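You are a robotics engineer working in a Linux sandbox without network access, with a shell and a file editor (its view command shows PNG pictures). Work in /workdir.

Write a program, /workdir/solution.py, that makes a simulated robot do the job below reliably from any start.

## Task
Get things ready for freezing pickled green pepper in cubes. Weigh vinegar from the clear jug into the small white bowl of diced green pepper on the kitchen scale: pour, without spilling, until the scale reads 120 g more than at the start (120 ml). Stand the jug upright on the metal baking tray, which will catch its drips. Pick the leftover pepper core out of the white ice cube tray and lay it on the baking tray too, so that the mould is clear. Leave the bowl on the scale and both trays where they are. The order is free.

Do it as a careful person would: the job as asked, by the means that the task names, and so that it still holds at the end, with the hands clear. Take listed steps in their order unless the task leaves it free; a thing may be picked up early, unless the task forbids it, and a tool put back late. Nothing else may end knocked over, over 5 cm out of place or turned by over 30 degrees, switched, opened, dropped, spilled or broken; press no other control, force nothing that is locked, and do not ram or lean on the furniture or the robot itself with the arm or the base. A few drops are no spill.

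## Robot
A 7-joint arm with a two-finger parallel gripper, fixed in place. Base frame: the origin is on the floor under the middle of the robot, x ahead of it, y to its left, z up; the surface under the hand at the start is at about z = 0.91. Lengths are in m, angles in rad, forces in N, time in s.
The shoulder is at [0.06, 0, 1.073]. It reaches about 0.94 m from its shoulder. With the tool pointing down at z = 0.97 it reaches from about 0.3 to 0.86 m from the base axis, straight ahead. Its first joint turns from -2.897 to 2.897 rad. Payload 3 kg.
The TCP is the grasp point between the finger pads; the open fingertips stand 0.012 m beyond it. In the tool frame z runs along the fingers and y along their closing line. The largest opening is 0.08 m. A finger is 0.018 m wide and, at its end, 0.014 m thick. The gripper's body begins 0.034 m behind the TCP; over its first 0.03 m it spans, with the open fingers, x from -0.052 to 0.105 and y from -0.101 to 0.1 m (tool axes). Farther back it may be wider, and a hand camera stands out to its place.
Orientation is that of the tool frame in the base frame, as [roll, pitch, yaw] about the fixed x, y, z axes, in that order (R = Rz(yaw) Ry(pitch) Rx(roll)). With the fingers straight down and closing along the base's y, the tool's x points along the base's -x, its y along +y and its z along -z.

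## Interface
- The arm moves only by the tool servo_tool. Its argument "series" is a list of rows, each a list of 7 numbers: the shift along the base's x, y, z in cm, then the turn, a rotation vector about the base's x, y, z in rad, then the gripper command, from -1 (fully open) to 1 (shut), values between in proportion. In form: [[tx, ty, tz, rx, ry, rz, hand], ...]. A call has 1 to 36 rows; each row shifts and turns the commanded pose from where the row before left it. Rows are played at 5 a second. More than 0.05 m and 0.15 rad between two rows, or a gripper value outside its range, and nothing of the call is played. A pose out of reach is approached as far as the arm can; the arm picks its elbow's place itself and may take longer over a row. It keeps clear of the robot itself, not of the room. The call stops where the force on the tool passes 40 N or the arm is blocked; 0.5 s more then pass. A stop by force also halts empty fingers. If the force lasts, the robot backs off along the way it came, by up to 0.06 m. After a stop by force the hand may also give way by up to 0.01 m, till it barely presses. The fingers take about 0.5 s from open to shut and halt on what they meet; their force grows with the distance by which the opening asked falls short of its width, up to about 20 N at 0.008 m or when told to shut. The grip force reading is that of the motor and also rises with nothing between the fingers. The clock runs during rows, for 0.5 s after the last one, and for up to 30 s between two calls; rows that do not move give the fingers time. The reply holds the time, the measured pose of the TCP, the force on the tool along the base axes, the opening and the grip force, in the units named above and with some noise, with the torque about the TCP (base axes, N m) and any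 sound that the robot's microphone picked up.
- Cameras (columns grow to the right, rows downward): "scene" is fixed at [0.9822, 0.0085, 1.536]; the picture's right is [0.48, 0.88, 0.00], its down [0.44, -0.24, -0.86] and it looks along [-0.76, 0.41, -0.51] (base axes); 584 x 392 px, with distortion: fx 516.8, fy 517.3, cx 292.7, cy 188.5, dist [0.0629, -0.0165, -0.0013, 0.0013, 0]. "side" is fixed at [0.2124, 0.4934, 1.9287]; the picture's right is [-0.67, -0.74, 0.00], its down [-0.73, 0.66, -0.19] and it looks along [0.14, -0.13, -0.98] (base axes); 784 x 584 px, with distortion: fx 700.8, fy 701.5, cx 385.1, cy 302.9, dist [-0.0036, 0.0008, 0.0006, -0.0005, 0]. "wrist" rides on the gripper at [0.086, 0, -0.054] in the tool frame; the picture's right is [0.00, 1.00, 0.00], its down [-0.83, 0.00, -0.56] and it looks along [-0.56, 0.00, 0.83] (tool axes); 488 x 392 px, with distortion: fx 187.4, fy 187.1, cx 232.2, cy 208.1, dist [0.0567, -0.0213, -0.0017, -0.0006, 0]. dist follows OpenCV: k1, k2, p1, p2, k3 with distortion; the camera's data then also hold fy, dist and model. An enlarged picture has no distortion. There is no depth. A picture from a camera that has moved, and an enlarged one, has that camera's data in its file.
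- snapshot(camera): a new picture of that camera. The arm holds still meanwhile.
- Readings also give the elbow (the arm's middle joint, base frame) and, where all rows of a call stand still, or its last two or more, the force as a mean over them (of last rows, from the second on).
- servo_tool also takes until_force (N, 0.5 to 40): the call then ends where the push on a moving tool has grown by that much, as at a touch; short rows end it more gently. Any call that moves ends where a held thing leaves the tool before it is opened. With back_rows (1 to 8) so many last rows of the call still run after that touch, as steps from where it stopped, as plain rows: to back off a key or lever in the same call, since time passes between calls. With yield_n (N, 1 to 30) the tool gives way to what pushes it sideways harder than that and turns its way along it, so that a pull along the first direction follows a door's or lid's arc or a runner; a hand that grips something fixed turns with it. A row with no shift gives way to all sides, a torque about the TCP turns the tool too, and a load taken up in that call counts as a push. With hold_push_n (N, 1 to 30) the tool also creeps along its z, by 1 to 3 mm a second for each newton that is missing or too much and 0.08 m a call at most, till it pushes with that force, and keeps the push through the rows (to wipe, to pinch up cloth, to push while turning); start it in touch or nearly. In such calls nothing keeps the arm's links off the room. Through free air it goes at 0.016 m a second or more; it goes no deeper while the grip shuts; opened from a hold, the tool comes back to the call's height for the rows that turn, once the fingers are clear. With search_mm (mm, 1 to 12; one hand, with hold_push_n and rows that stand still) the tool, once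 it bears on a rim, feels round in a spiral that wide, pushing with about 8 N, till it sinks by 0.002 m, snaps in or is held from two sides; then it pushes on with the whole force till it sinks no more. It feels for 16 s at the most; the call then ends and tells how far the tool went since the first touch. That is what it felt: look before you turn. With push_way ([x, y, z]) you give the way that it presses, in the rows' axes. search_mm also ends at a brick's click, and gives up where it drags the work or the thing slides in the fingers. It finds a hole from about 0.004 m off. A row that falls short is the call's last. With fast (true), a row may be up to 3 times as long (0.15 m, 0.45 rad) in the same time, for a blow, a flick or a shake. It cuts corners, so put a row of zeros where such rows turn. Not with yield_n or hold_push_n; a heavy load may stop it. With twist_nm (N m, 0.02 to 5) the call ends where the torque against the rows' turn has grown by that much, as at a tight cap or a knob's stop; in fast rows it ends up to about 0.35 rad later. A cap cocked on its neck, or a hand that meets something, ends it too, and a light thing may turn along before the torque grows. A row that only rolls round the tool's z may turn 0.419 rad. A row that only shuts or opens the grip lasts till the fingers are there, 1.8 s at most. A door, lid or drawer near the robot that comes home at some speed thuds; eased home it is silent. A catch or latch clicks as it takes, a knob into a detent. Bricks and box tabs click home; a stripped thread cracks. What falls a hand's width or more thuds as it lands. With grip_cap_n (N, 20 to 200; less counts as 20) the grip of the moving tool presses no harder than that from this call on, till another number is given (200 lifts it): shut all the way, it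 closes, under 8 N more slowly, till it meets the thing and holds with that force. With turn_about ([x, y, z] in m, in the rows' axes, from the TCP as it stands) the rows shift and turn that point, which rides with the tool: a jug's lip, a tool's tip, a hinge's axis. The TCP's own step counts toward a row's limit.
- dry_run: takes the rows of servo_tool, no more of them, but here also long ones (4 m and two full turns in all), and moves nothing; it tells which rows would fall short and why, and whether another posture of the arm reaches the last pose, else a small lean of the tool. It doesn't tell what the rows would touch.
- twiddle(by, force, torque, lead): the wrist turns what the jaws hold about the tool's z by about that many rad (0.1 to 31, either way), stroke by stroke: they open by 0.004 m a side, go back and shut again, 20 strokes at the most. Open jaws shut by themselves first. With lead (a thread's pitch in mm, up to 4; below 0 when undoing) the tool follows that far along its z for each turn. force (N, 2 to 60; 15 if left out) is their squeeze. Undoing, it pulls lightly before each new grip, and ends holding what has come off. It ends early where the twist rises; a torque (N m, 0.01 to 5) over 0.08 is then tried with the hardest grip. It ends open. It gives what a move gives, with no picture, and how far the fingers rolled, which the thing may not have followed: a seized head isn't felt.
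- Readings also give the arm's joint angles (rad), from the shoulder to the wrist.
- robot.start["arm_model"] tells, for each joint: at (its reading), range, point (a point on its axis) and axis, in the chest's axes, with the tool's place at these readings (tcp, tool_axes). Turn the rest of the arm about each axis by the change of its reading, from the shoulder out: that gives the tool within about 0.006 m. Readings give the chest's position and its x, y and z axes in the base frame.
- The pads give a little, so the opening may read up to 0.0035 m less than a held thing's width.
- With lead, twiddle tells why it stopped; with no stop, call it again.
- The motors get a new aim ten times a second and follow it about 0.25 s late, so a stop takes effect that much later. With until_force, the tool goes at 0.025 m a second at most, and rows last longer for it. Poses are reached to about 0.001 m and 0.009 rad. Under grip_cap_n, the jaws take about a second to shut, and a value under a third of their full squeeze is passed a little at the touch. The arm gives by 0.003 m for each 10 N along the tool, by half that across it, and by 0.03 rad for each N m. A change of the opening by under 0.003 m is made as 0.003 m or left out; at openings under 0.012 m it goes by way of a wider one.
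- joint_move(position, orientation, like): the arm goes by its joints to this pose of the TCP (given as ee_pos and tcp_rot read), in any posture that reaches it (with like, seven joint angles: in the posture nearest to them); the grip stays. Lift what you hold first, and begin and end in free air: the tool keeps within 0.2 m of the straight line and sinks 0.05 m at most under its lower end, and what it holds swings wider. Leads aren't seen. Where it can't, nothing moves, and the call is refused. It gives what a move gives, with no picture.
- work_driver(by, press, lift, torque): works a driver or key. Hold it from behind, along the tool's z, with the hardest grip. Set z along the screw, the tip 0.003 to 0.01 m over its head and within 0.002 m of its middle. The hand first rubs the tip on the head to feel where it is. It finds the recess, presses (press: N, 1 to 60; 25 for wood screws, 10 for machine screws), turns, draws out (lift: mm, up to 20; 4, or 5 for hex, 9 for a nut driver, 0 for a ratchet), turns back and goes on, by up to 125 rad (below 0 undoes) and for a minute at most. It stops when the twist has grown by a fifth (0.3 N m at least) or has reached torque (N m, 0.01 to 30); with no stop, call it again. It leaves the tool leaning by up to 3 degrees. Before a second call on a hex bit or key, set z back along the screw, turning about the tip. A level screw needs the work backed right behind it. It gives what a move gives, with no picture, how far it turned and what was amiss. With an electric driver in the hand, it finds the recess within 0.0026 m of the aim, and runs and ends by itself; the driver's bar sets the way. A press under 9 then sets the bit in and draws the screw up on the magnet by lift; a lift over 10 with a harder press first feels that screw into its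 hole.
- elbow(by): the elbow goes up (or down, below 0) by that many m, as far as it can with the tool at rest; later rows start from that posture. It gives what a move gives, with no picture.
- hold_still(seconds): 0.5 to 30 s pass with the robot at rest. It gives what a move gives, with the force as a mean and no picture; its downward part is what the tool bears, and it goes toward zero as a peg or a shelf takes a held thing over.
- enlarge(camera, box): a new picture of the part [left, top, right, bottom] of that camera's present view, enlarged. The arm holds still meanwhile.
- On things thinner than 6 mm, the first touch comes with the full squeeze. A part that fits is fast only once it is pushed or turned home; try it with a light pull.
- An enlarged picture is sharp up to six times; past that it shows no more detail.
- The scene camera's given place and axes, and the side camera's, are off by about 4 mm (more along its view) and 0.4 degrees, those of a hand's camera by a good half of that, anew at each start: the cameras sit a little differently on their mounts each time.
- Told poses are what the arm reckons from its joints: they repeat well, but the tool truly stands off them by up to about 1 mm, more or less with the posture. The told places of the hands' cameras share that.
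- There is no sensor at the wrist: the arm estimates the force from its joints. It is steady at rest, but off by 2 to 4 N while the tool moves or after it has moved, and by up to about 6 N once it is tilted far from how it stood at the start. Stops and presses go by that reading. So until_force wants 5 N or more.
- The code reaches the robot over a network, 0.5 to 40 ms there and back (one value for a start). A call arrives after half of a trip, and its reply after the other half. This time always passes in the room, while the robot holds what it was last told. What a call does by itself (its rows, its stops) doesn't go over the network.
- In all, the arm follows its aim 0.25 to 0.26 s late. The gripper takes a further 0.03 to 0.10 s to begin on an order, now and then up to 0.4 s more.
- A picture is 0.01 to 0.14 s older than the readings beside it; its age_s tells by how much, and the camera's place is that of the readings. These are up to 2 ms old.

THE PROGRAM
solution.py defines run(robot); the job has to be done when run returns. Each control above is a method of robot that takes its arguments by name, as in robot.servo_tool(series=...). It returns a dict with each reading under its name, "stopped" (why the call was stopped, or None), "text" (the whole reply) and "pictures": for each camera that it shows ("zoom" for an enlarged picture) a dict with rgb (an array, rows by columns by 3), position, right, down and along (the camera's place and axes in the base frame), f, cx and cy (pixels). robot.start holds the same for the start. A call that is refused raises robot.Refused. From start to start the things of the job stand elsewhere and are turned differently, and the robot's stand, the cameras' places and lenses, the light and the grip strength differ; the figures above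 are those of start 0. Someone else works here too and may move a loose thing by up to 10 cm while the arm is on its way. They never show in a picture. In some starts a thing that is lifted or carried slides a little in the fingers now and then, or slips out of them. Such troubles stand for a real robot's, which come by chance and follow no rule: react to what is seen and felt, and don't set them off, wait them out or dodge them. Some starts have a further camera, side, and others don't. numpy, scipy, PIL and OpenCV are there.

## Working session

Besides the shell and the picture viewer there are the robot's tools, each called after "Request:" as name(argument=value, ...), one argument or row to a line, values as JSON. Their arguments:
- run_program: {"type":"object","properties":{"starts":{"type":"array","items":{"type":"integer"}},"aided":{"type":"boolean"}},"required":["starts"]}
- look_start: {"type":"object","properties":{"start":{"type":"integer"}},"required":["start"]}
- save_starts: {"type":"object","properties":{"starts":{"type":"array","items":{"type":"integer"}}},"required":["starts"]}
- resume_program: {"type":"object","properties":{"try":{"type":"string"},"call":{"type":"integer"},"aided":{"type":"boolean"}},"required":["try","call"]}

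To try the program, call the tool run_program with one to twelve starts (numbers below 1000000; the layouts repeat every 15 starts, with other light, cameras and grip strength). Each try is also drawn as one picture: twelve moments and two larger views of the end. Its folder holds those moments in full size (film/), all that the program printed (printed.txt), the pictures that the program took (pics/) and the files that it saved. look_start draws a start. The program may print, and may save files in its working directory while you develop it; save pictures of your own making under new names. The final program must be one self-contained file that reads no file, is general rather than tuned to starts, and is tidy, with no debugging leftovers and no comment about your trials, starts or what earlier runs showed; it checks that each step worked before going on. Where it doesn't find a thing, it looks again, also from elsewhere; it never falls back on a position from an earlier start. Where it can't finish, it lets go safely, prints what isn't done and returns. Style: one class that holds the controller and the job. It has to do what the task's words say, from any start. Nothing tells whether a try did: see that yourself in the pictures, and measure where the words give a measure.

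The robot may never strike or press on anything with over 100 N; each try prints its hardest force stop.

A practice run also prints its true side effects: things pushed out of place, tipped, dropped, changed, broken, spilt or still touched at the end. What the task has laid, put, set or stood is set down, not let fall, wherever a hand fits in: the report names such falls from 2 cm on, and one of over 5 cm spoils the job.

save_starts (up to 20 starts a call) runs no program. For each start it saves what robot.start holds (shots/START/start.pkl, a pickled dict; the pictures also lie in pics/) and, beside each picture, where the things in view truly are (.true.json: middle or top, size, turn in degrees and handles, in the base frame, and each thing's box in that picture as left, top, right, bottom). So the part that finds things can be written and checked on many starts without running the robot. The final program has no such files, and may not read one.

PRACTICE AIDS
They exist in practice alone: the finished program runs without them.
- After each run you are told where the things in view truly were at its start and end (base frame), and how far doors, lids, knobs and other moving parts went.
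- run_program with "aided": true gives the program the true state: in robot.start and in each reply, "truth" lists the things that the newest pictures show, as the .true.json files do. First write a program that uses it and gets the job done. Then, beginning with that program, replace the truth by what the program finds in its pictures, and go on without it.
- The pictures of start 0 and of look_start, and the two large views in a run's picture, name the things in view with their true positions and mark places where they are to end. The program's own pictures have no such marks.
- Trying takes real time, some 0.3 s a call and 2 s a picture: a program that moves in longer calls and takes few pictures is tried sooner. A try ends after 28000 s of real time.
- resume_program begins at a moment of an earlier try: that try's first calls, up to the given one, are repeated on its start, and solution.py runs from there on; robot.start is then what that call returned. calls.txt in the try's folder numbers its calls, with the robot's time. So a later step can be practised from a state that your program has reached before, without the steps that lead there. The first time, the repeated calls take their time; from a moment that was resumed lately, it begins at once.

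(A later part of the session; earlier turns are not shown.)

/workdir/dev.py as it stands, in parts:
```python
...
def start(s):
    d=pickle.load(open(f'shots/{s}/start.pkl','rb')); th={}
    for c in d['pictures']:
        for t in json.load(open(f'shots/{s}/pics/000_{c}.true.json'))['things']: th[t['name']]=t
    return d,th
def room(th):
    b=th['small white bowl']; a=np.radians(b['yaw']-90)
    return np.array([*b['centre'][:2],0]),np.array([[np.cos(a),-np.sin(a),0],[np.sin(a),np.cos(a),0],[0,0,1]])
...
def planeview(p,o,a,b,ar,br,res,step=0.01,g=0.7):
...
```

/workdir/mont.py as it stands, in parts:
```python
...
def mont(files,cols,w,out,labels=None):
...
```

```bash
cd /workdir; ls; cat base.py; cat exp.py
```

```text
base.py
dev.py
exp.py
exp_full.py
ik.py
mont.py
ov.py
ov2.py
per.py
pics
runs
shots
solution.py
start0
t_coarse.py
v
import numpy as np, pickle, cv2
from scipy.spatial.transform import Rotation as Rot
def rz(a): return Rot.from_rotvec([0,0,a]).as_matrix()
def ry(a): return Rot.from_rotvec([0,a,0]).as_matrix()
def rx(a): return Rot.from_rotvec([a,0,0]).as_matrix()
DOWN=np.diag([-1.,1,-1])
def project(p,X):
    d=np.asarray(X,float)-p['position']
    z=d@p['along']; z=np.where(z>1e-3,z,1e-3); x=d@p['right']/z; y=d@p['down']/z
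    if 'dist' in p:
        k1,k2,p1,p2,k3=p['dist']; r=np.minimum(x*x+y*y,2.8); g=1+k1*r+k2*r*r+k3*r**3
        x,y=x*g+2*p1*x*y+p2*(r+2*x*x),y*g+p1*(r+2*y*y)+2*p2*x*y
    return np.stack([p['cx']+p['f']*x,p['cy']+p.get('fy',p['f'])*y],-1)
class B:
    def __init__(s,robot):
        s.r=robot; s.last=robot.start; s.hand=-1; s.cams=dict(robot.start['pictures'])
        s.T={t['name']:t for t in robot.start.get('truth',[])}
    def pose(s): return np.array(s.last['ee_pos']),Rot.from_euler('xyz',s.last['tcp_rot']).as_matrix()
    def rows(s,rows,**k):
        for i in range(0,len(rows),36):
            s.last=s.r.servo_tool(series=[[float(x) for x in r] for r in rows[i:i+36]],**k)
            if s.last['stopped']: print('STOP',s.last['stopped']); break
        return s.last
    def move(s,p=None,R=None,v=0.04,w=0.13,**k):
        p0,R0=s.pose(); p=p0 if p is None else np.array(p); R=R0 if R is None else R
        rv=Rot.from_matrix(R@R0.T).as_rotvec()
        n=int(max(np.linalg.norm(p-p0)/v,np.linalg.norm(rv)/w))+1
        return s.rows([[*(100*(p-p0)/n),*(rv/n),s.hand]]*n,**k)
    def grip(s,h,**k):
        s.hand=h; return s.rows([[0]*6+[h]]*3,**k)
    def snap(s,cam):
        r=s.r.snapshot(camera=cam); s.cams[cam]=r['pictures'][cam]
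        for t in r.get('truth',[]): s.T[t['name']]=t
        return s.cams[cam]
    def zoom(s,cam,X,r):
        p=dict(s.cams[cam])
        if cam=='wrist':
            t,R=s.pose(); p.update(position=t+R@[0.086,0,-0.054],right=R[:,1],down=R@[-0.826,0,-0.564],along=R@[-0.564,0,0.826])
        u,v=project(p,X); h=p['f']*r/np.linalg.norm(np.array(X)-p['position']); H,W=p['rgb'].shape[:2]
        z=s.r.enlarge(camera=cam,box=[int(max(0,u-h)),int(max(0,v-h)),int(min(W,u+h)),int(min(H,v+h))])
        for t in z.get('truth',[]): s.T[t['name']]=t
        return z['pictures']['zoom']
    def say(s,m=''):
        l=s.last; print(m,'t',l['clock'],'p',l['ee_pos'],'F',l['force'],'M',l['moment'],'w',l['width'],'g',l['gripper_force'],'q',l['joint angles'])
def run(robot):
    b=B(robot); log=[]
    def J(m=''):
        j=b.T['measuring jug']; p,R=b.pose(); h=R.T@(j['handles'][0]-p)
        print(m,'t',b.last['clock'],'jug',j['centre'],j['yaw'],j['tilt'],'h',np.round(h,3),'g',b.last['gripper_force']); return j
    def q7for(p,yaw):
        az=np.arctan2(p[1],p[0]-0.06); return (np.pi-(yaw-az)+3.93)%(2*np.pi)-3.93
    def swing(p,yaw,v=0.04,w=0.13):
        p0,R0=b.pose(); y0=np.arctan2(R0[1,0],R0[0,0]); p=np.array(p)
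        d=-(q7for(p,yaw)-q7for(p0,y0))+np.arctan2(p[1],p[0]-0.06)-np.arctan2(p0[1],p0[0]-0.06)
        n=int(max(np.linalg.norm(p-p0)/v,abs(d)/w))+1
        b.rows([[*(100*(p-p0)/n),0,0,d/n,b.hand]]*n)
    flat=lambda yaw: rz(yaw+np.pi)@DOWN
    bowl=np.array(b.T['small white bowl']['centre']); ra=np.radians(b.T['small white bowl']['yaw']-90); Rm=rz(ra); o=np.array([*bowl[:2],0])
    disp=o+Rm@[-0.105,0,0.928]
    j=b.T['measuring jug']; a=np.radians(j['yaw']); H=rz(a); c=np.array([*j['centre'][:2],0.91])+H@[-0.0135,0,0]; g=c+H@[0.093,0,0.116]
    swing(g+[0,0,0.17]-H[:,0]*0.03,a+np.pi)
    R=flat(a+np.pi); b.hand=-0.3
    b.move(g+[0,0,0.08],R); b.move(g,R,v=0.012)
    b.grip(1,grip_cap_n=20); b.say('grip')
    b.move(g+[0,0,0.11]+H@[-0.04,0,0],v=0.003); b.snap('wrist'); J('up')
    al=ra+np.radians(90); F=rz(al)
    swing(o+Rm@[-0.13,-0.24,1.14],al,v=0.006,w=0.05); b.snap('wrist'); j=J('turned')
    T=lambda pitch,roll: F@rx(-np.radians(roll))@ry(np.radians(pitch))@rz(np.pi)@DOWN
    b.move(None,T(-34,0),w=0.025);b.snap('wrist'); j=J('pitched'); rel=j['tilt']+34
    b.grip(1,grip_cap_n=200); b.say('firm')
    def at(t,roll=10):
        lip=o+[0,0,0.994+0.02+0.045/np.tan(np.radians(t))]+F@[-0.015,0.0,0]
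        return lip-F@rx(-np.radians(roll))@ry(np.radians(t))@[0.166,0,0.027],T(t-rel,roll)
    P,R=at(45); b.move(b.pose()[0]*[1,1,0]+[0,0,P[2]],R,v=0.01,w=0.03); b.move(P,v=0.01); b.snap('wrist'); J('there')
    def read(t):
        z=b.zoom('wrist',disp,0.045); p,R=b.pose(); a=R[:,2]; tilt=rel+np.degrees(np.arcsin(-a@F[:,0])); log.append((t,b.last['clock'],tilt,z,disp,ra)); print(len(log)-1,t,b.last['clock'],round(tilt,2),b.T['measuring jug']['tilt'])
    prev=45
    for t,holds in [(50,0),(54,0),(56,0),(58,1),(60,2),(62,5),(63,3),(63.5,2),(64,2),(67,1),(62,2),(66,1),(67,1),(68,2),(70,5),(72,1),(75,2),(78,2)]:
        (p0,R0),(p1,R1)=at(prev),at(t); n=int(abs(t-prev)/3)+1; prev=t
        b.rows([[*(100*(p1-p0)/n),*(Rot.from_matrix(R1@R0.T).as_rotvec()/n),1]]*n); read(t)
        for k in range(holds): b.last=robot.hold_still(seconds=[1,1,2,4,8][k]); read(t)
    pickle.dump(log,open('log.pkl','wb'))
```

```bash
cd /workdir; cat dev.py; cat mont.py; cat per.py; cat ik.py; cat t_coarse.py; cat exp_full.py
```

```text
import pickle,json,numpy as np,cv2,glob,os
from mont import mont
def project(p,X):
    d=np.asarray(X,float)-p['position']
    z=d@p['along']; z=np.where(z>1e-3,z,1e-3); x=d@p['right']/z; y=d@p['down']/z
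    if 'dist' in p:
        k1,k2,p1,p2,k3=p['dist']; r=np.minimum(x*x+y*y,2.8); g=1+k1*r+k2*r*r+k3*r**3
        x,y=x*g+2*p1*x*y+p2*(r+2*x*x),y*g+p1*(r+2*y*y)+2*p2*x*y
    return np.stack([p['cx']+p['f']*x,p['cy']+p.get('fy',p['f'])*y],-1)
def loadpic(f):
    f=f[:-4] if f.endswith('.png') else f
    p=json.load(open(f+'.json')); p={k:(np.array(v) if isinstance(v,list) else v) for k,v in p.items()}
    p['rgb']=cv2.imread(f+'.png')[...,::-1].copy(); return p
def start(s):
    d=pickle.load(open(f'shots/{s}/start.pkl','rb')); th={}
    for c in d['pictures']:
        for t in json.load(open(f'shots/{s}/pics/000_{c}.true.json'))['things']: th[t['name']]=t
    return d,th
def room(th):
    b=th['small white bowl']; a=np.radians(b['yaw']-90)
    return np.array([*b['centre'][:2],0]),np.array([[np.cos(a),-np.sin(a),0],[np.sin(a),np.cos(a),0],[0,0,1]])
def rect(p,o,R,ur,vr,z,res):
    u,v=np.meshgrid(np.arange(ur[0],ur[1],res),np.arange(vr[1],vr[0],-res))
    X=np.stack([u,v,np.full_like(u,z)],-1)@R.T+o
    q=project(p,X).astype(np.float32)
    return cv2.remap(p['rgb'],q[...,0],q[...,1],cv2.INTER_LINEAR)
def gam(im,g=0.6): return (255*(im/255.)**g).astype(np.uint8)
def planeview(p,o,a,b,ar,br,res,step=0.01,g=0.7):
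    u,v=np.meshgrid(np.arange(ar[0],ar[1],res),np.arange(br[1],br[0],-res))
    X=o+u[...,None]*a+v[...,None]*b
    q=project(p,X).astype(np.float32)
    im=gam(cv2.remap(p['rgb'],q[...,0],q[...,1],cv2.INTER_CUBIC),g)[...,::-1].copy(); ov=im.copy()
    if step:
      for k in range(int(ar[0]/step)-1,int(ar[1]/step)+1):
        x=int(round((k*step-ar[0])/res)); cv2.line(ov,(x,0),(x,3000),(0,255,0),1)
        if k%2==0: cv2.putText(im,str(int(round(k*step*1000))),(x-8,im.shape[0]-5),0,0.4,(0,255,255))
      for k in range(int(br[0]/step)-1,int(br[1]/step)+1):
        y=int(round((br[1]-k*step)/res)); cv2.line(ov,(0,y),(3000,y),(0,255,0),1)
        if k%2==0: cv2.putText(im,str(int(round(k*step*1000))),(0,y+4),0,0.4,(0,255,255))
    return cv2.addWeighted(im,0.8,ov,0.2,0)
import cv2,numpy as np,sys
def mont(files,cols,w,out,labels=None):
    ims=[]
    for i,f in enumerate(files):
        im=cv2.imread(f) if isinstance(f,str) else f
        h=int(im.shape[0]*w/im.shape[1]); im=cv2.resize(im,(w,h),interpolation=cv2.INTER_AREA if w<im.shape[1] else cv2.INTER_CUBIC)
        cv2.putText(im,str(labels[i] if labels else i),(5,18),0,0.6,(0,255,255),2)
        ims.append(im)
    H=max(i.shape[0] for i in ims)
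    ims=[np.pad(i,((0,H-i.shape[0]),(0,0),(0,0))) for i in ims]
    while len(ims)%cols: ims.append(np.zeros_like(ims[0]))
    cv2.imwrite(out,np.vstack([np.hstack(ims[i:i+cols]) for i in range(0,len(ims),cols)]))
if __name__=='__main__':
    mont(sys.argv[4:],int(sys.argv[2]),int(sys.argv[3]),sys.argv[1],[f.split('/')[-1][:-4] for f in sys.argv[4:]])
import numpy as np, cv2
from scipy import fft, ndimage, optimize
from base import project
COUNTER=0.91
def outline(corners, closed=True, gap=0.002):
    c=np.array(corners,complex); c=np.r_[c,c[:1]] if closed else c
    s=np.r_[0,np.cumsum(abs(np.diff(c)))]; t=np.linspace(0,s[-1],int(s[-1]/gap)+2)
    p=np.interp(t,s,c); d=np.diff(p)
    return np.stack([(p[1:]+p[:-1])/2, 1j*d/abs(d)])
def rounded(length,width,radius,at=0):
    arc=radius*np.exp(1j*np.linspace(0,np.pi/2,12)); x,y=length/2-radius,width/2-radius
    return outline(at+np.concatenate([complex(x*a,y*b)+arc*1j**k for k,(a,b) in enumerate([(1,1),(-1,1),(-1,-1),(1,-1)])]))
def circle(r,at=0): return rounded(2*r,2*r,r*0.999,at)
def jug_rim():
    a=np.linspace(-np.pi,np.pi,120,endpoint=False)
    return (0.059+0.0135*np.exp(-(a/0.36)**2))*np.exp(1j*a)
SH={
 'bowl':(0.084,1,circle(0.08)),
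 'scale':(0.018,360,np.hstack([rounded(0.22,0.17,0.02),rounded(0.024,0.06,0.001,-0.085),circle(0.009,-0.085-0.055j)])),
 'mould':(0.032,180,np.hstack([rounded(0.27,0.105,0.013)]*2+[rounded(0.0285,0.038,0.002,complex(0.0352*i,y)) for i in range(-3,4) for y in(-0.022,0.022)])),
 'tray':(0.018,180,np.hstack([rounded(0.30,0.21,0.022)])),
}
def top_view(pic,centre,half,z,step,turn=1):
    n=int(half/step); g=np.arange(-n,n+1)*step
    P=centre+turn*(g[None]+1j*g[:,None]); X=np.stack([P.real,P.imag,np.full(P.shape,z)],-1)
    q=project(pic,X).astype(np.float32); H,W=pic['rgb'].shape[:2]
    ok=(q[...,0]>1)&(q[...,0]<W-2)&(q[...,1]>1)&(q[...,1]<H-2)&((X-pic['position'])@pic['along']>0.02)
    px=pic['f']*step/np.linalg.norm(X[n,n]-pic['position'])
    src=cv2.GaussianBlur(pic['rgb'].astype(np.float32),(0,0),max(0.3,0.4*px))
    return cv2.remap(src,q[...,0],q[...,1],cv2.INTER_LINEAR,borderMode=cv2.BORDER_REPLICATE),ok
def edge_field(rgb,ok,soft,blur=0.7):
    g=cv2.GaussianBlur(np.log(rgb.mean(-1)+20),(0,0),blur); gy,gx=np.gradient(g); e=gx+1j*gy
    return (e*e/(abs(e)**2+soft**2)*ok).astype(np.complex64)
def score_maps(pics,name,centre,half,step,yaws,soft=0.04,slack=1):
    h,_,(pt,nr)=SH[name]; out=0
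    reach=abs(pt).max()+step; fields=[edge_field(*top_view(p,centre,half+reach,COUNTER+h,step),soft) for p in pics]
    n=fields[0].shape[0]; N=fft.next_fast_len(n); F=[fft.fft2(f,(N,N)) for f in fields]; m=n//2-int(half/step); maps=[]
    for yaw in yaws:
        r=np.exp(1j*yaw); T=np.zeros((N,N),np.complex64); q=pt*r/step
        np.add.at(T,(np.round(q.imag).astype(int),np.round(q.real).astype(int)),(nr*r)**2/len(pt)); T=fft.fft2(T).conj()
        maps.append([ndimage.maximum_filter(fft.ifft2(f*T).real[m:n-m,m:n-m],2*slack+1) for f in F])
    return np.array(maps)
from dev import *
from base import *
class Arm:
    def __init__(s,st):
        m=st['arm_model']; s.at=np.array(m['at']); s.lim=np.array(m['range']); o=np.array(st['chest position'])
        s.pt=np.array(m['point'])+o; s.ax=np.array(m['axis']); s.ax/=np.linalg.norm(s.ax,axis=1)[:,None]; s.tcp=np.array(m['tcp'])+o; s.R=np.array(m['tool_axes']).T
    def fk(s,q):
        Rs=Rot.from_rotvec(s.ax*(q-s.at)[:,None]).as_matrix()
        R=np.eye(3);t=np.zeros(3);P=[];A=[]
        for i in range(7):
            P.append(R@s.pt[i]+t);A.append(R@s.ax[i]); t=t+R@(s.pt[i]-Rs[i]@s.pt[i]); R=R@Rs[i]
        return R@s.tcp+t,R@s.R,np.array(P),np.array(A)
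    def ik(s,p,R,q,n=60,q3=None):
        q=np.array(q,float)
        for _ in range(n):
            t,M,P,A=s.fk(q); e=np.r_[p-t,0.3*Rot.from_matrix(R@M.T).as_rotvec()]
            J=np.vstack([np.cross(A,t-P).T,0.3*A.T])
            if q3 is not None: J=np.vstack([J,[0,0,0.1,0,0,0,0]]); e=np.r_[e,0.1*(q3-q[2])]
            d=J.T@np.linalg.solve(J@J.T+1e-4*np.eye(len(e)),e); q+=d*min(1,0.3/np.abs(d).max())
        return q,np.linalg.norm(e[:6])
if __name__=='__main__':
  for s in range(15):
    d,th=start(s);o,Rm=room(th);arm=Arm(d); ra=np.arctan2(Rm[1,0],Rm[0,0])
    j=th['measuring jug'];a=np.radians(j['yaw']);H=rz(a);g=np.array([*j['centre'][:2],0.91])+H@[0.0795,0,0.116]
    def sol(p,R):
        az=np.arctan2(p[1],p[0]-0.06); y=np.arctan2(R[1,0],R[0,0]); q7=(np.pi-(y-az)+3.93)%(2*np.pi)-3.93
        q,e=arm.ik(p,R,[az,0.3,0,1.6,0,1.2,q7],q3=0); return ('%5.2f %5.2f %5.2f %5.2f'%tuple(q[[3,4,5,6]]))+(' X' if e>1e-3 else '  ')
    out=f'{s:2d} grip {sol(g,rz(a)@DOWN)}'
    for al,roll in[(75,0),(80,10),(90,10),(90,15)]:
        F=rz(ra+np.radians(al)); R=F@rx(-np.radians(roll))@rz(np.pi)@DOWN
        lip=np.array([*o[:2],1.025])+F@[-0.015,0.01,0]; P=lip-F@rx(-np.radians(roll))@[0.09,0,-0.143]
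        out+=' | '+sol(P,R)
    print(out)
from dev import *
from per import *
import sys,time
names={'bowl':'small white bowl','scale':'kitchen scale','mould':'ice cube tray','tray':'baking tray'}
L={}
for s in range(60):
    for n,t in start(s)[1].items(): L.setdefault(s%15,{})[n]=t
for s in range(int(sys.argv[1]),int(sys.argv[2])):
    d,_=start(s); th=L[s%15]; pics=[d['pictures'][c] for c in('scene','wrist')]; line=f'{s:2d}'; t0=time.time()
    for name in names:
        if names[name] not in th: line+=' none';continue
        t=th[names[name]]; c=complex(*t['centre'][:2]); step=0.005; half=0.85; cen=0.1+0j
        yaws=np.radians(np.arange(0,min(SH[name][1],180),5)); M=score_maps(pics,name,cen,half,step,yaws).clip(0)
        S=(M**2).sum(1)**0.5; B=S.max(0); g=(np.arange(B.shape[0])-B.shape[0]//2)*step; P=cen+g[None]+1j*g[:,None]; near=abs(P-c)<0.025
        line+=f' | {name} {B[near].max():.2f} ({M[:,0].max(0)[near].max():.2f} {M[:,1].max(0)[near].max():.2f}) f {B[abs(P-c)>0.06].max():.2f}'+('!' if B[near].max()<B[~near].max() else ' ')
    print(line,round(time.time()-t0,1))
class Arm:
    def __init__(s,st):
        m=st['arm_model']; s.at=np.array(m['at']); s.lim=np.array(m['range']); o=np.array(st['chest position'])
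        s.pt=np.array(m['point'])+o; s.ax=np.array(m['axis']); s.tcp=np.array(m['tcp'])+o; s.R=np.array(m['tool_axes']).T
def run(robot):
    b=B(robot)
    def extra(): 
        x=[l for l in b.last['text'].split('\n') if not l.split(':')[0] in('clock','ee_pos','tcp_rot','force','moment','width','gripper_force','joint angles','elbow','chest position','chest axes','mean force')]
        return x
    def J(m=''):
        j=b.T['measuring jug']; p,R=b.pose()
        print(m,'t',b.last['clock'],'jug',j['centre'],j['yaw'],j['tilt'],'h',np.round(R.T@(j['handles'][0]-p),3),'w',b.last['width'],'q',b.last['joint angles'],extra()); return j
    def q7for(p,yaw):
        az=np.arctan2(p[1],p[0]-0.06); return (np.pi-(yaw-az)+3.93)%(2*np.pi)-3.93
    def swing(p,yaw,v=0.04,w=0.13):
        p0,R0=b.pose(); y0=np.arctan2(R0[1,0],R0[0,0]); p=np.array(p)
        d=-(q7for(p,yaw)-q7for(p0,y0))+np.arctan2(p[1],p[0]-0.06)-np.arctan2(p0[1],p0[0]-0.06)
        n=int(max(np.linalg.norm(p-p0)/v,abs(d)/w))+1
        b.rows([[*(100*(p-p0)/n),0,0,d/n,b.hand]]*n)
    flat=lambda yaw: rz(yaw+np.pi)@DOWN
    bowl=np.array(b.T['small white bowl']['centre']); ra=np.radians(b.T['small white bowl']['yaw']-90); Rm=rz(ra); o=np.array([*bowl[:2],0])
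    disp=o+Rm@[-0.107,0,0.928]
    swing(o+Rm@[-0.3,-0.15,1.27],ra+np.pi); b.snap('wrist')
    # core
    c=np.array(b.T['red pepper core']['centre'])
    b.move(c+[0,0,0.1],flat(ra+np.pi)); b.zoom('wrist',c,0.06); c=np.array(b.T['red pepper core']['centre'])
    b.hand=-0.6; b.move(c+[0,0,0.06]); b.move(c+[0,0,0.002],v=0.012); b.say('core at'); b.grip(1); b.say('core shut'); b.move(c+[0,0,0.045],v=0.01); b.zoom('wrist',b.pose()[0],0.06); print(b.T['red pepper core'])
    t=b.T['baking tray']; tc=np.array(t['centre']); ta=rz(np.radians(t['yaw']))[:,0]
    if ta@(Rm@[-0.6,1,0])<0: ta=-ta
    spot=tc+0.085*ta; spot[2]=c[2]+0.045; b.move(spot,v=0.02); b.say('core over'); spot[2]=0.925; b.move(spot,v=0.005,until_force=5); b.say('core down'); b.grip(-0.6); b.move(spot+[0,0,0.1]); b.zoom('wrist',spot,0.06); print(b.T['red pepper core'])
    b.move(spot+[0,0,0.28])
    # jug
    j=b.T['measuring jug']; a=np.radians(j['yaw']); H=rz(a); c=np.array([*j['centre'][:2],0.91])+H@[-0.0135,0,0]; g=c+H@[0.093,0,0.116]
    b.hand=-1
    swing(g+[0,0,0.17]-H[:,0]*0.03,a+np.pi); b.snap('wrist'); J('above')
    j=b.T['measuring jug']; a=np.radians(j['yaw']); H=rz(a); c=np.array([*j['centre'][:2],0.91])+H@[-0.0135,0,0]; g=c+H@[0.093,0,0.116]
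    R=flat(a+np.pi); b.hand=-0.3
    b.move(g+[0,0,0.08],R); b.zoom('wrist',c+H@[0.04,0,0.14],0.12); b.move(g,R,v=0.012); b.say('at')
    b.grip(1); b.snap('wrist'); J('grip')
    b.move(g+[0,0,0.08]+H@[-0.05,0,0],v=0.003); b.snap('wrist'); J('up')
    al=ra+np.radians(90); F=rz(al)
    p=b.pose()[0]; b.move(p+[0,0,0.03],v=0.005)
    swing(o+Rm@[-0.13,-0.24,1.15],al,v=0.006,w=0.05); b.snap('wrist'); J('turned')
    T=lambda pitch,roll: F@rx(-np.radians(roll))@ry(np.radians(pitch))@rz(np.pi)@DOWN
    b.move(None,T(-38,0),w=0.03);b.snap('wrist'); J('pitched')
    P=o+[0,0,1.028]+F@[-0.015,0.005,0]-F@rx(-np.radians(10))@[0.09,0,-0.143]
    b.move(b.pose()[0]*[1,1,0]+[0,0,1.175],T(-30,10),v=0.01,w=0.03); b.move(P,v=0.01); b.snap('wrist'); j=J('there'); b.say()
    for k,t in enumerate([-20,-16,-13,-10,-8,-7,-6]):
        b.move(P,T(t,10),w=0.02); b.last=robot.hold_still(seconds=3)
        b.zoom('wrist',disp,0.05); J(t)
        if k in(4,): b.snap('wrist'); b.zoom('scene',P-[0,0,0.12],0.2)
    b.move(P,T(-35,10),w=0.04); b.zoom('wrist',disp,0.05); J('back')
    jc=tc-0.045*ta; jc[2]=0.914; g=jc+F@[-0.093,0,0.116]
    b.move(g*[1,1,0]+F@[0.08,0,1.15],T(-40,0),v=0.012,w=0.03); b.snap('wrist'); j=J('over tray')
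    t=np.radians(j['tilt']); e=np.array([0.144,0,-0.116]); edge=g+F@e
    b.move(edge-F@ry(t)@e,v=0.006); b.say('touch')
    pts=[edge-F@ry(t*k)@e for k in np.linspace(1,0,25)]
    b.rows([[*(100*d),0,0,0,1] for d in np.diff(pts,axis=0)]); b.say('down'); b.snap('wrist'); J('down')
    b.grip(-0.3); p,R=b.pose(); b.move(p-R[:,2]*0.08,v=0.02); b.snap('wrist'); J('free')
```

```bash
cd /workdir; cat > /tmp/a.py <<'E'
import sys; sys.path.insert(0,'/workdir')
from dev import *
L=pickle.load(open('runs/011_start1/log.pkl','rb'))
ims=[];lab=[]
for i,(t,c,e,z,disp,ra) in enumerate(L):
    R=np.array([[np.cos(ra),-np.sin(ra),0],[np.sin(ra),np.cos(ra),0],[0,0,1]])
    z={k:(np.array(v) if isinstance(v,list) else v) for k,v in z.items()}
    im=planeview(z,disp,-R[:,1],R[:,0],(-.04,.04),(-.022,.022),0.0003,step=0,g=1)
    ims.append(im); lab.append(f'{i} {t} {c:.1f}')
mont(ims,6,260,'v/log.png',lab)
E
python3 /tmp/a.py
```

```text
(no output)
```

View /workdir/v/log.png

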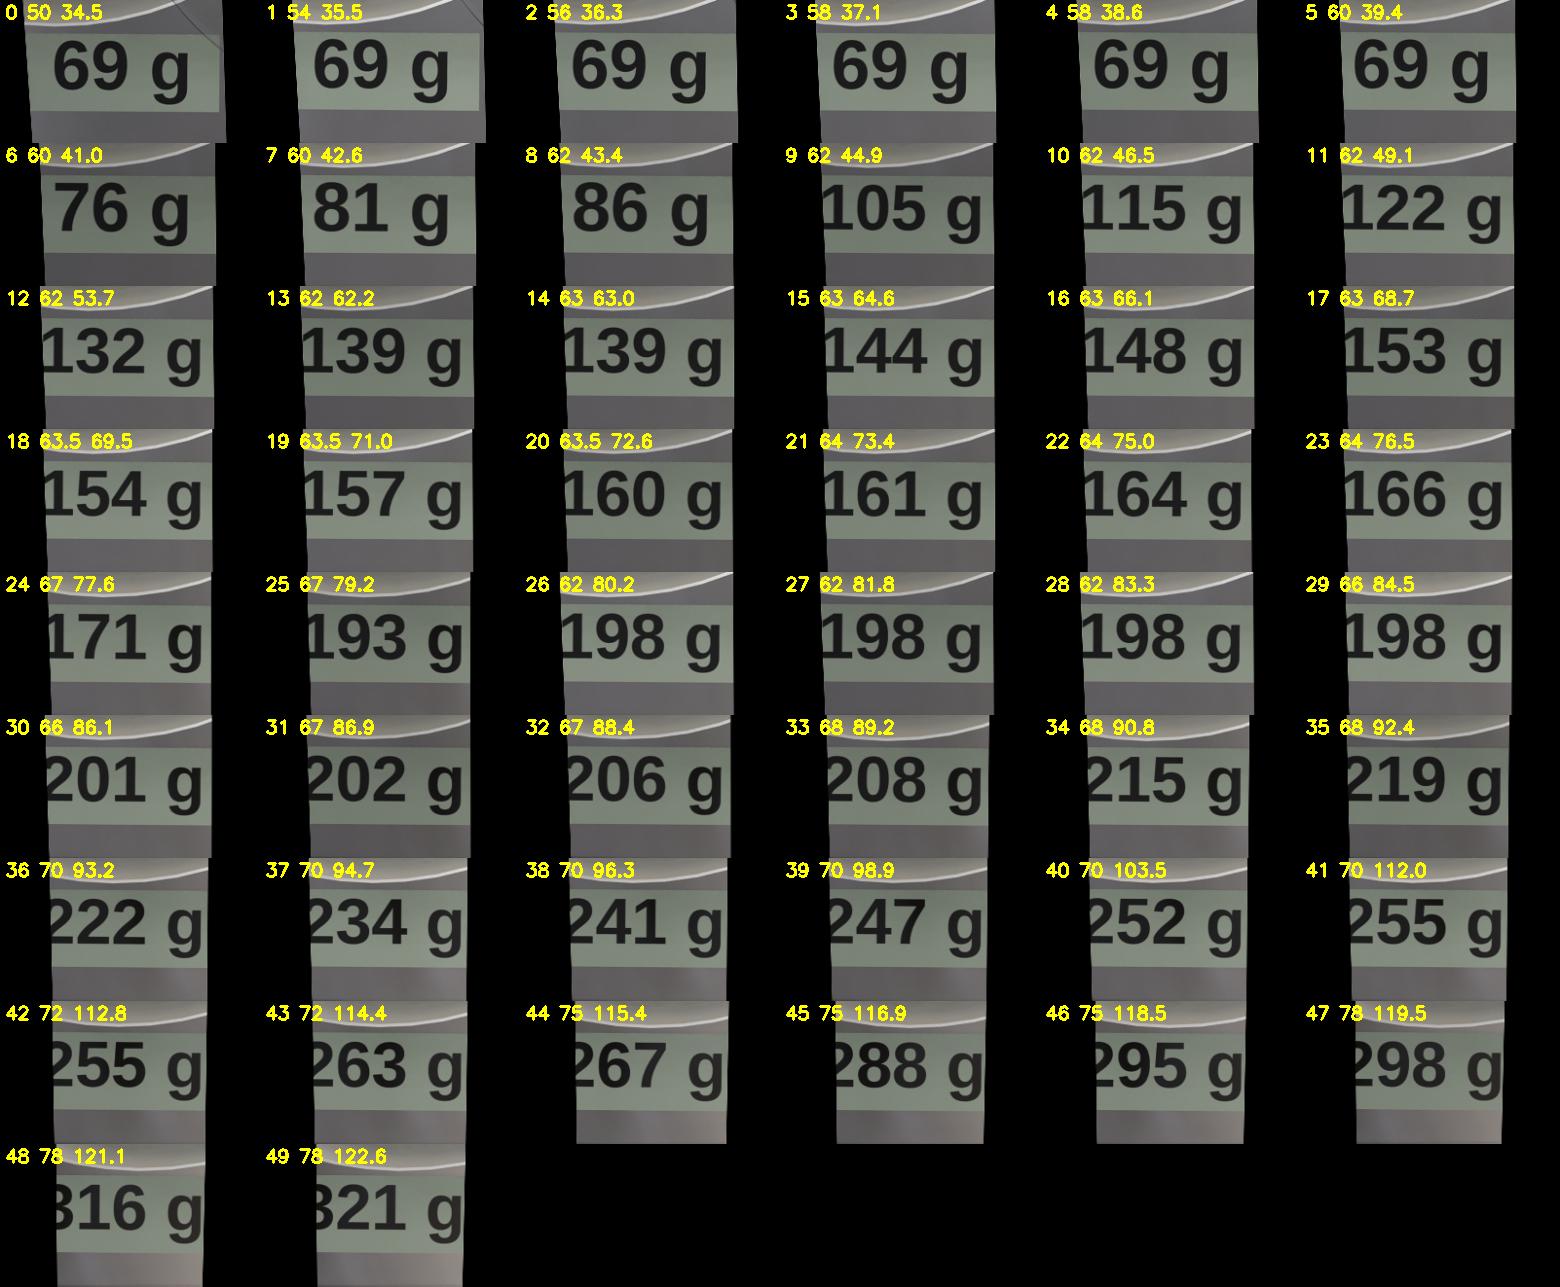

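```bash
cd /workdir
ls runs runs/011_start1 runs/011_start1/pics | head -60; python3 mont.py v/m.png 3 520 shots/{0,1,2,3,7,14}/pics/000_scene.png
python3 - <<'E'
from dev import *
for s in range(15):
    th={}
    for k in range(4): th.update(start(s+15*k)[1])
    d,th0=start(s); th.update(th0)
    o,R=room(th); ra=np.degrees(np.arctan2(R[1,0],R[0,0]))
    f=lambda n: (np.round(((np.array(th[n]['centre'])-o)@R)[:2],3).tolist(), int((th[n]['yaw']-ra+180)%360-180))
    print(s,int(round(ra)),'jug',f('measuring jug'),'tray',f('baking tray'),'mould',f('ice cube tray'),'core',f('red pepper core'),'sh',np.round(((np.array(d['chest position'])+[.06,0,0]-o)@R)[:2],2),round(d['chest position'][2],2))
print(th.keys())
E
```

```text
runs:
002_start12
003_start13
004_start12
005_start13
006_start13
007_start1
008_start1
011_start1

runs/011_start1:
calls.txt
film
film.png
log.pkl
pics
printed.txt
solution.py

runs/011_start1/pics:
000_scene.json
000_scene.png
000_side.json
000_side.png
000_wrist.json
000_wrist.png
009_wrist.json
009_wrist.png
011_wrist.json
011_wrist.png
014_wrist.json
014_wrist.png
019_wrist.json
019_wrist.png
021_zoom.json
021_zoom.png
023_zoom.json
023_zoom.png
025_zoom.json
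025_zoom.png
027_zoom.json
027_zoom.png
030_zoom.json
030_zoom.png
032_zoom.json
032_zoom.png
034_zoom.json
034_zoom.png
036_zoom.json
036_zoom.png
038_zoom.json
038_zoom.png
041_zoom.json
041_zoom.png
043_zoom.json
043_zoom.png
045_zoom.json
045_zoom.png
048_zoom.json
048_zoom.png
0 45 jug ([-0.07, -0.288], 175) tray ([-0.346, -0.195], -6) mould ([-0.3, 0.059], -180) core ([-0.31, 0.078], 175) sh [-0.72 -0.21] 1.07
1 45 jug ([-0.081, -0.266], -88) tray ([-0.297, -0.205], -77) mould ([-0.3, 0.059], -180) core ([-0.309, 0.078], 175) sh [-0.66 -0.15] 1.07
2 45 jug ([-0.093, -0.263], -49) tray ([-0.349, -0.298], -104) mould ([-0.301, 0.06], -180) core ([-0.309, 0.078], 175) sh [-0.75 -0.2 ] 1.07
3 45 jug ([-0.043, -0.261], 92) tray ([-0.313, -0.163], 8) mould ([-0.301, 0.06], -180) core ([-0.309, 0.078], 175) sh [-0.72 -0.21] 1.07
4 45 jug ([-0.059, -0.309], -126) tray ([-0.351, -0.258], -89) mould ([-0.301, 0.06], -180) core ([-0.31, 0.079], 175) sh [-0.67 -0.15] 1.07
5 45 jug ([-0.099, -0.204], -115) tray ([-0.334, -0.21], 99) mould ([-0.301, 0.06], -180) core ([-0.309, 0.078], 175) sh [-0.68 -0.15] 1.07
6 45 jug ([-0.078, -0.335], 93) tray ([-0.319, -0.254], 88) mould ([-0.3, 0.059], -180) core ([-0.309, 0.078], 175) sh [-0.65 -0.2 ] 1.07
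7 45 jug ([-0.09, -0.257], 42) tray ([-0.32, -0.209], 90) mould ([-0.3, 0.061], -180) core ([-0.309, 0.078], 175) sh [-0.72 -0.2 ] 1.07
8 45 jug ([-0.095, -0.203], 103) tray ([-0.32, -0.211], 90) mould ([-0.3, 0.059], -180) core ([-0.309, 0.078], 175) sh [-0.69 -0.1 ] 1.07
9 -45 jug ([-0.087, -0.315], 92) tray ([-0.381, -0.237], 105) mould ([-0.3, 0.059], -180) core ([-0.309, 0.078], 175) sh [-0.67 -0.1 ] 1.07
10 0 jug ([-0.044, -0.222], 5) tray ([-0.334, -0.289], -10) mould ([-0.3, 0.06], -180) core ([-0.309, 0.078], 175) sh [-0.67 -0.11] 1.07
11 0 jug ([-0.069, -0.244], 110) tray ([-0.319, -0.242], 109) mould ([-0.3, 0.06], -180) core ([-0.309, 0.078], 175) sh [-0.64 -0.16] 1.07
12 45 jug ([-0.064, -0.347], 154) tray ([-0.353, -0.288], -169) mould ([-0.3, 0.059], -180) core ([-0.309, 0.078], 175) sh [-0.74 -0.15] 1.07
13 45 jug ([-0.097, -0.272], 167) tray ([-0.32, -0.211], 90) mould ([-0.3, 0.059], -180) core ([-0.309, 0.078], 175) sh [-0.69 -0.1 ] 1.07
14 90 jug ([-0.068, -0.188], -10) tray ([-0.32, -0.21], 90) mould ([-0.3, 0.06], -180) core ([-0.309, 0.078], 175) sh [-0.78  0.03] 1.07
dict_keys(['measuring jug', 'small white bowl', 'tray', 'red pepper core', 'ice cube tray', 'baking tray', 'kitchen scale tare button', 'green pepper chunk', 'freezer door'])
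```

View /workdir/v/m.png

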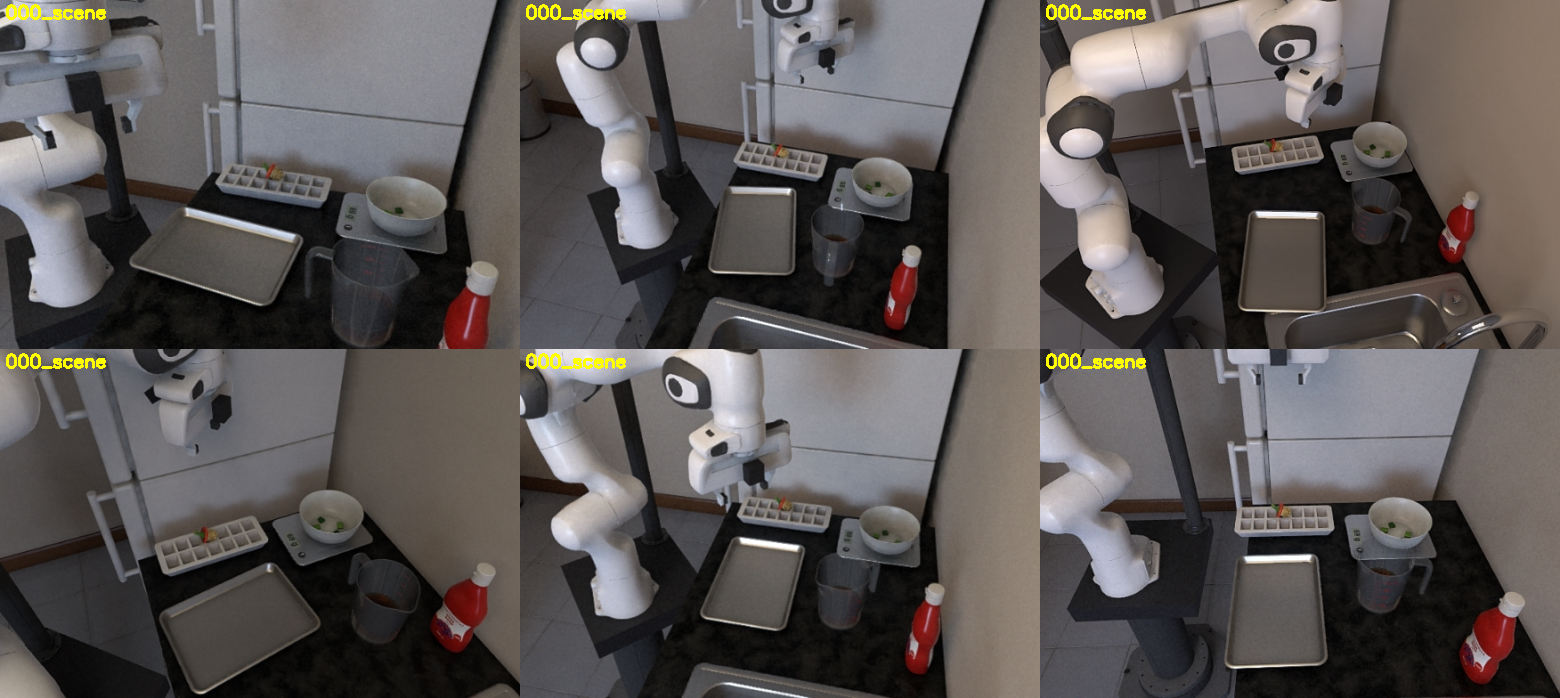

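```bash
cd /workdir; python3 mont.py v/m.png 3 520 runs/011_start1/pics/{009,011,014,019}_wrist.png runs/011_start1/pics/000_wrist.png runs/008_start1/pics/*zoom.png | head; cat runs/011_start1/printed.txt | head -12; ls runs/008_start1/pics runs/007_start1/pics
```

```text
grip t 8.2 p [0.6101, 0.2772, 1.0253] F [1.7, -0.5, -0.4] M [0.05, 0.41, 0.13] w 0.022 g 19.9 q [0.792, 0.257, -0.351, 1.869, 0.106, 1.03, 1.15]
up t 17.3 jug [0.553, 0.334, 1.055] -44.0 35 h [-0.02  -0.     0.031] g 19.5
turned t 20.9 jug [0.47, 0.344, 1.058] -45.0 35 h [-0.021 -0.     0.032] g 19.5
pitched t 26.3 jug [0.468, 0.345, 1.057] -45.0 34 h [-0.034  0.     0.016] g 19.8
firm t 27.4 p [0.4986, 0.3151, 1.141] F [1.8, 0.5, -6.9] M [-0.07, 0.14, 0.08] w 0.022 g 39.5 q [0.773, 0.052, -0.354, 1.859, 0.571, 1.497, 1.089]
there t 33.5 jug [0.51, 0.487, 1.067] -56.0 46 h [-0.035  0.     0.015] g 39.6
0 50 34.5 50.2 51
1 54 35.5 54.17 55
2 56 36.3 56.1 57
3 58 37.1 58.17 59
4 58 38.6 58.05 59
5 60 39.4 59.97 61
runs/007_start1/pics:
000_scene.json
000_scene.png
000_side.json
000_side.png
000_wrist.json
000_wrist.png
002_wrist.json
002_wrist.png
004_zoom.json
004_zoom.png
010_zoom.json
010_zoom.png
017_zoom.json
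017_zoom.png
020_wrist.json
020_wrist.png
023_zoom.json
023_zoom.png
026_wrist.json
026_wrist.png
029_wrist.json
029_wrist.png
033_wrist.json
033_wrist.png
036_wrist.json
036_wrist.png
040_wrist.json
040_wrist.png
044_zoom.json
044_zoom.png
047_zoom.json
047_zoom.png
051_zoom.json
051_zoom.png
055_zoom.json
055_zoom.png
058_zoom.json
058_zoom.png
059_wrist.json
059_wrist.png
060_zoom.json
060_zoom.png
064_zoom.json
064_zoom.png
068_zoom.json
068_zoom.png
070_zoom.json
070_zoom.png
073_wrist.json
073_wrist.png
077_wrist.json
077_wrist.png
080_wrist.json
080_wrist.png

runs/008_start1/pics:
000_scene.json
000_scene.png
000_side.json
000_side.png
000_wrist.json
000_wrist.png
007_zoom.json
007_zoom.png
011_zoom.json
011_zoom.png
014_zoom.json
014_zoom.png
018_zoom.json
018_zoom.png
021_zoom.json
021_zoom.png
025_zoom.json
025_zoom.png
```

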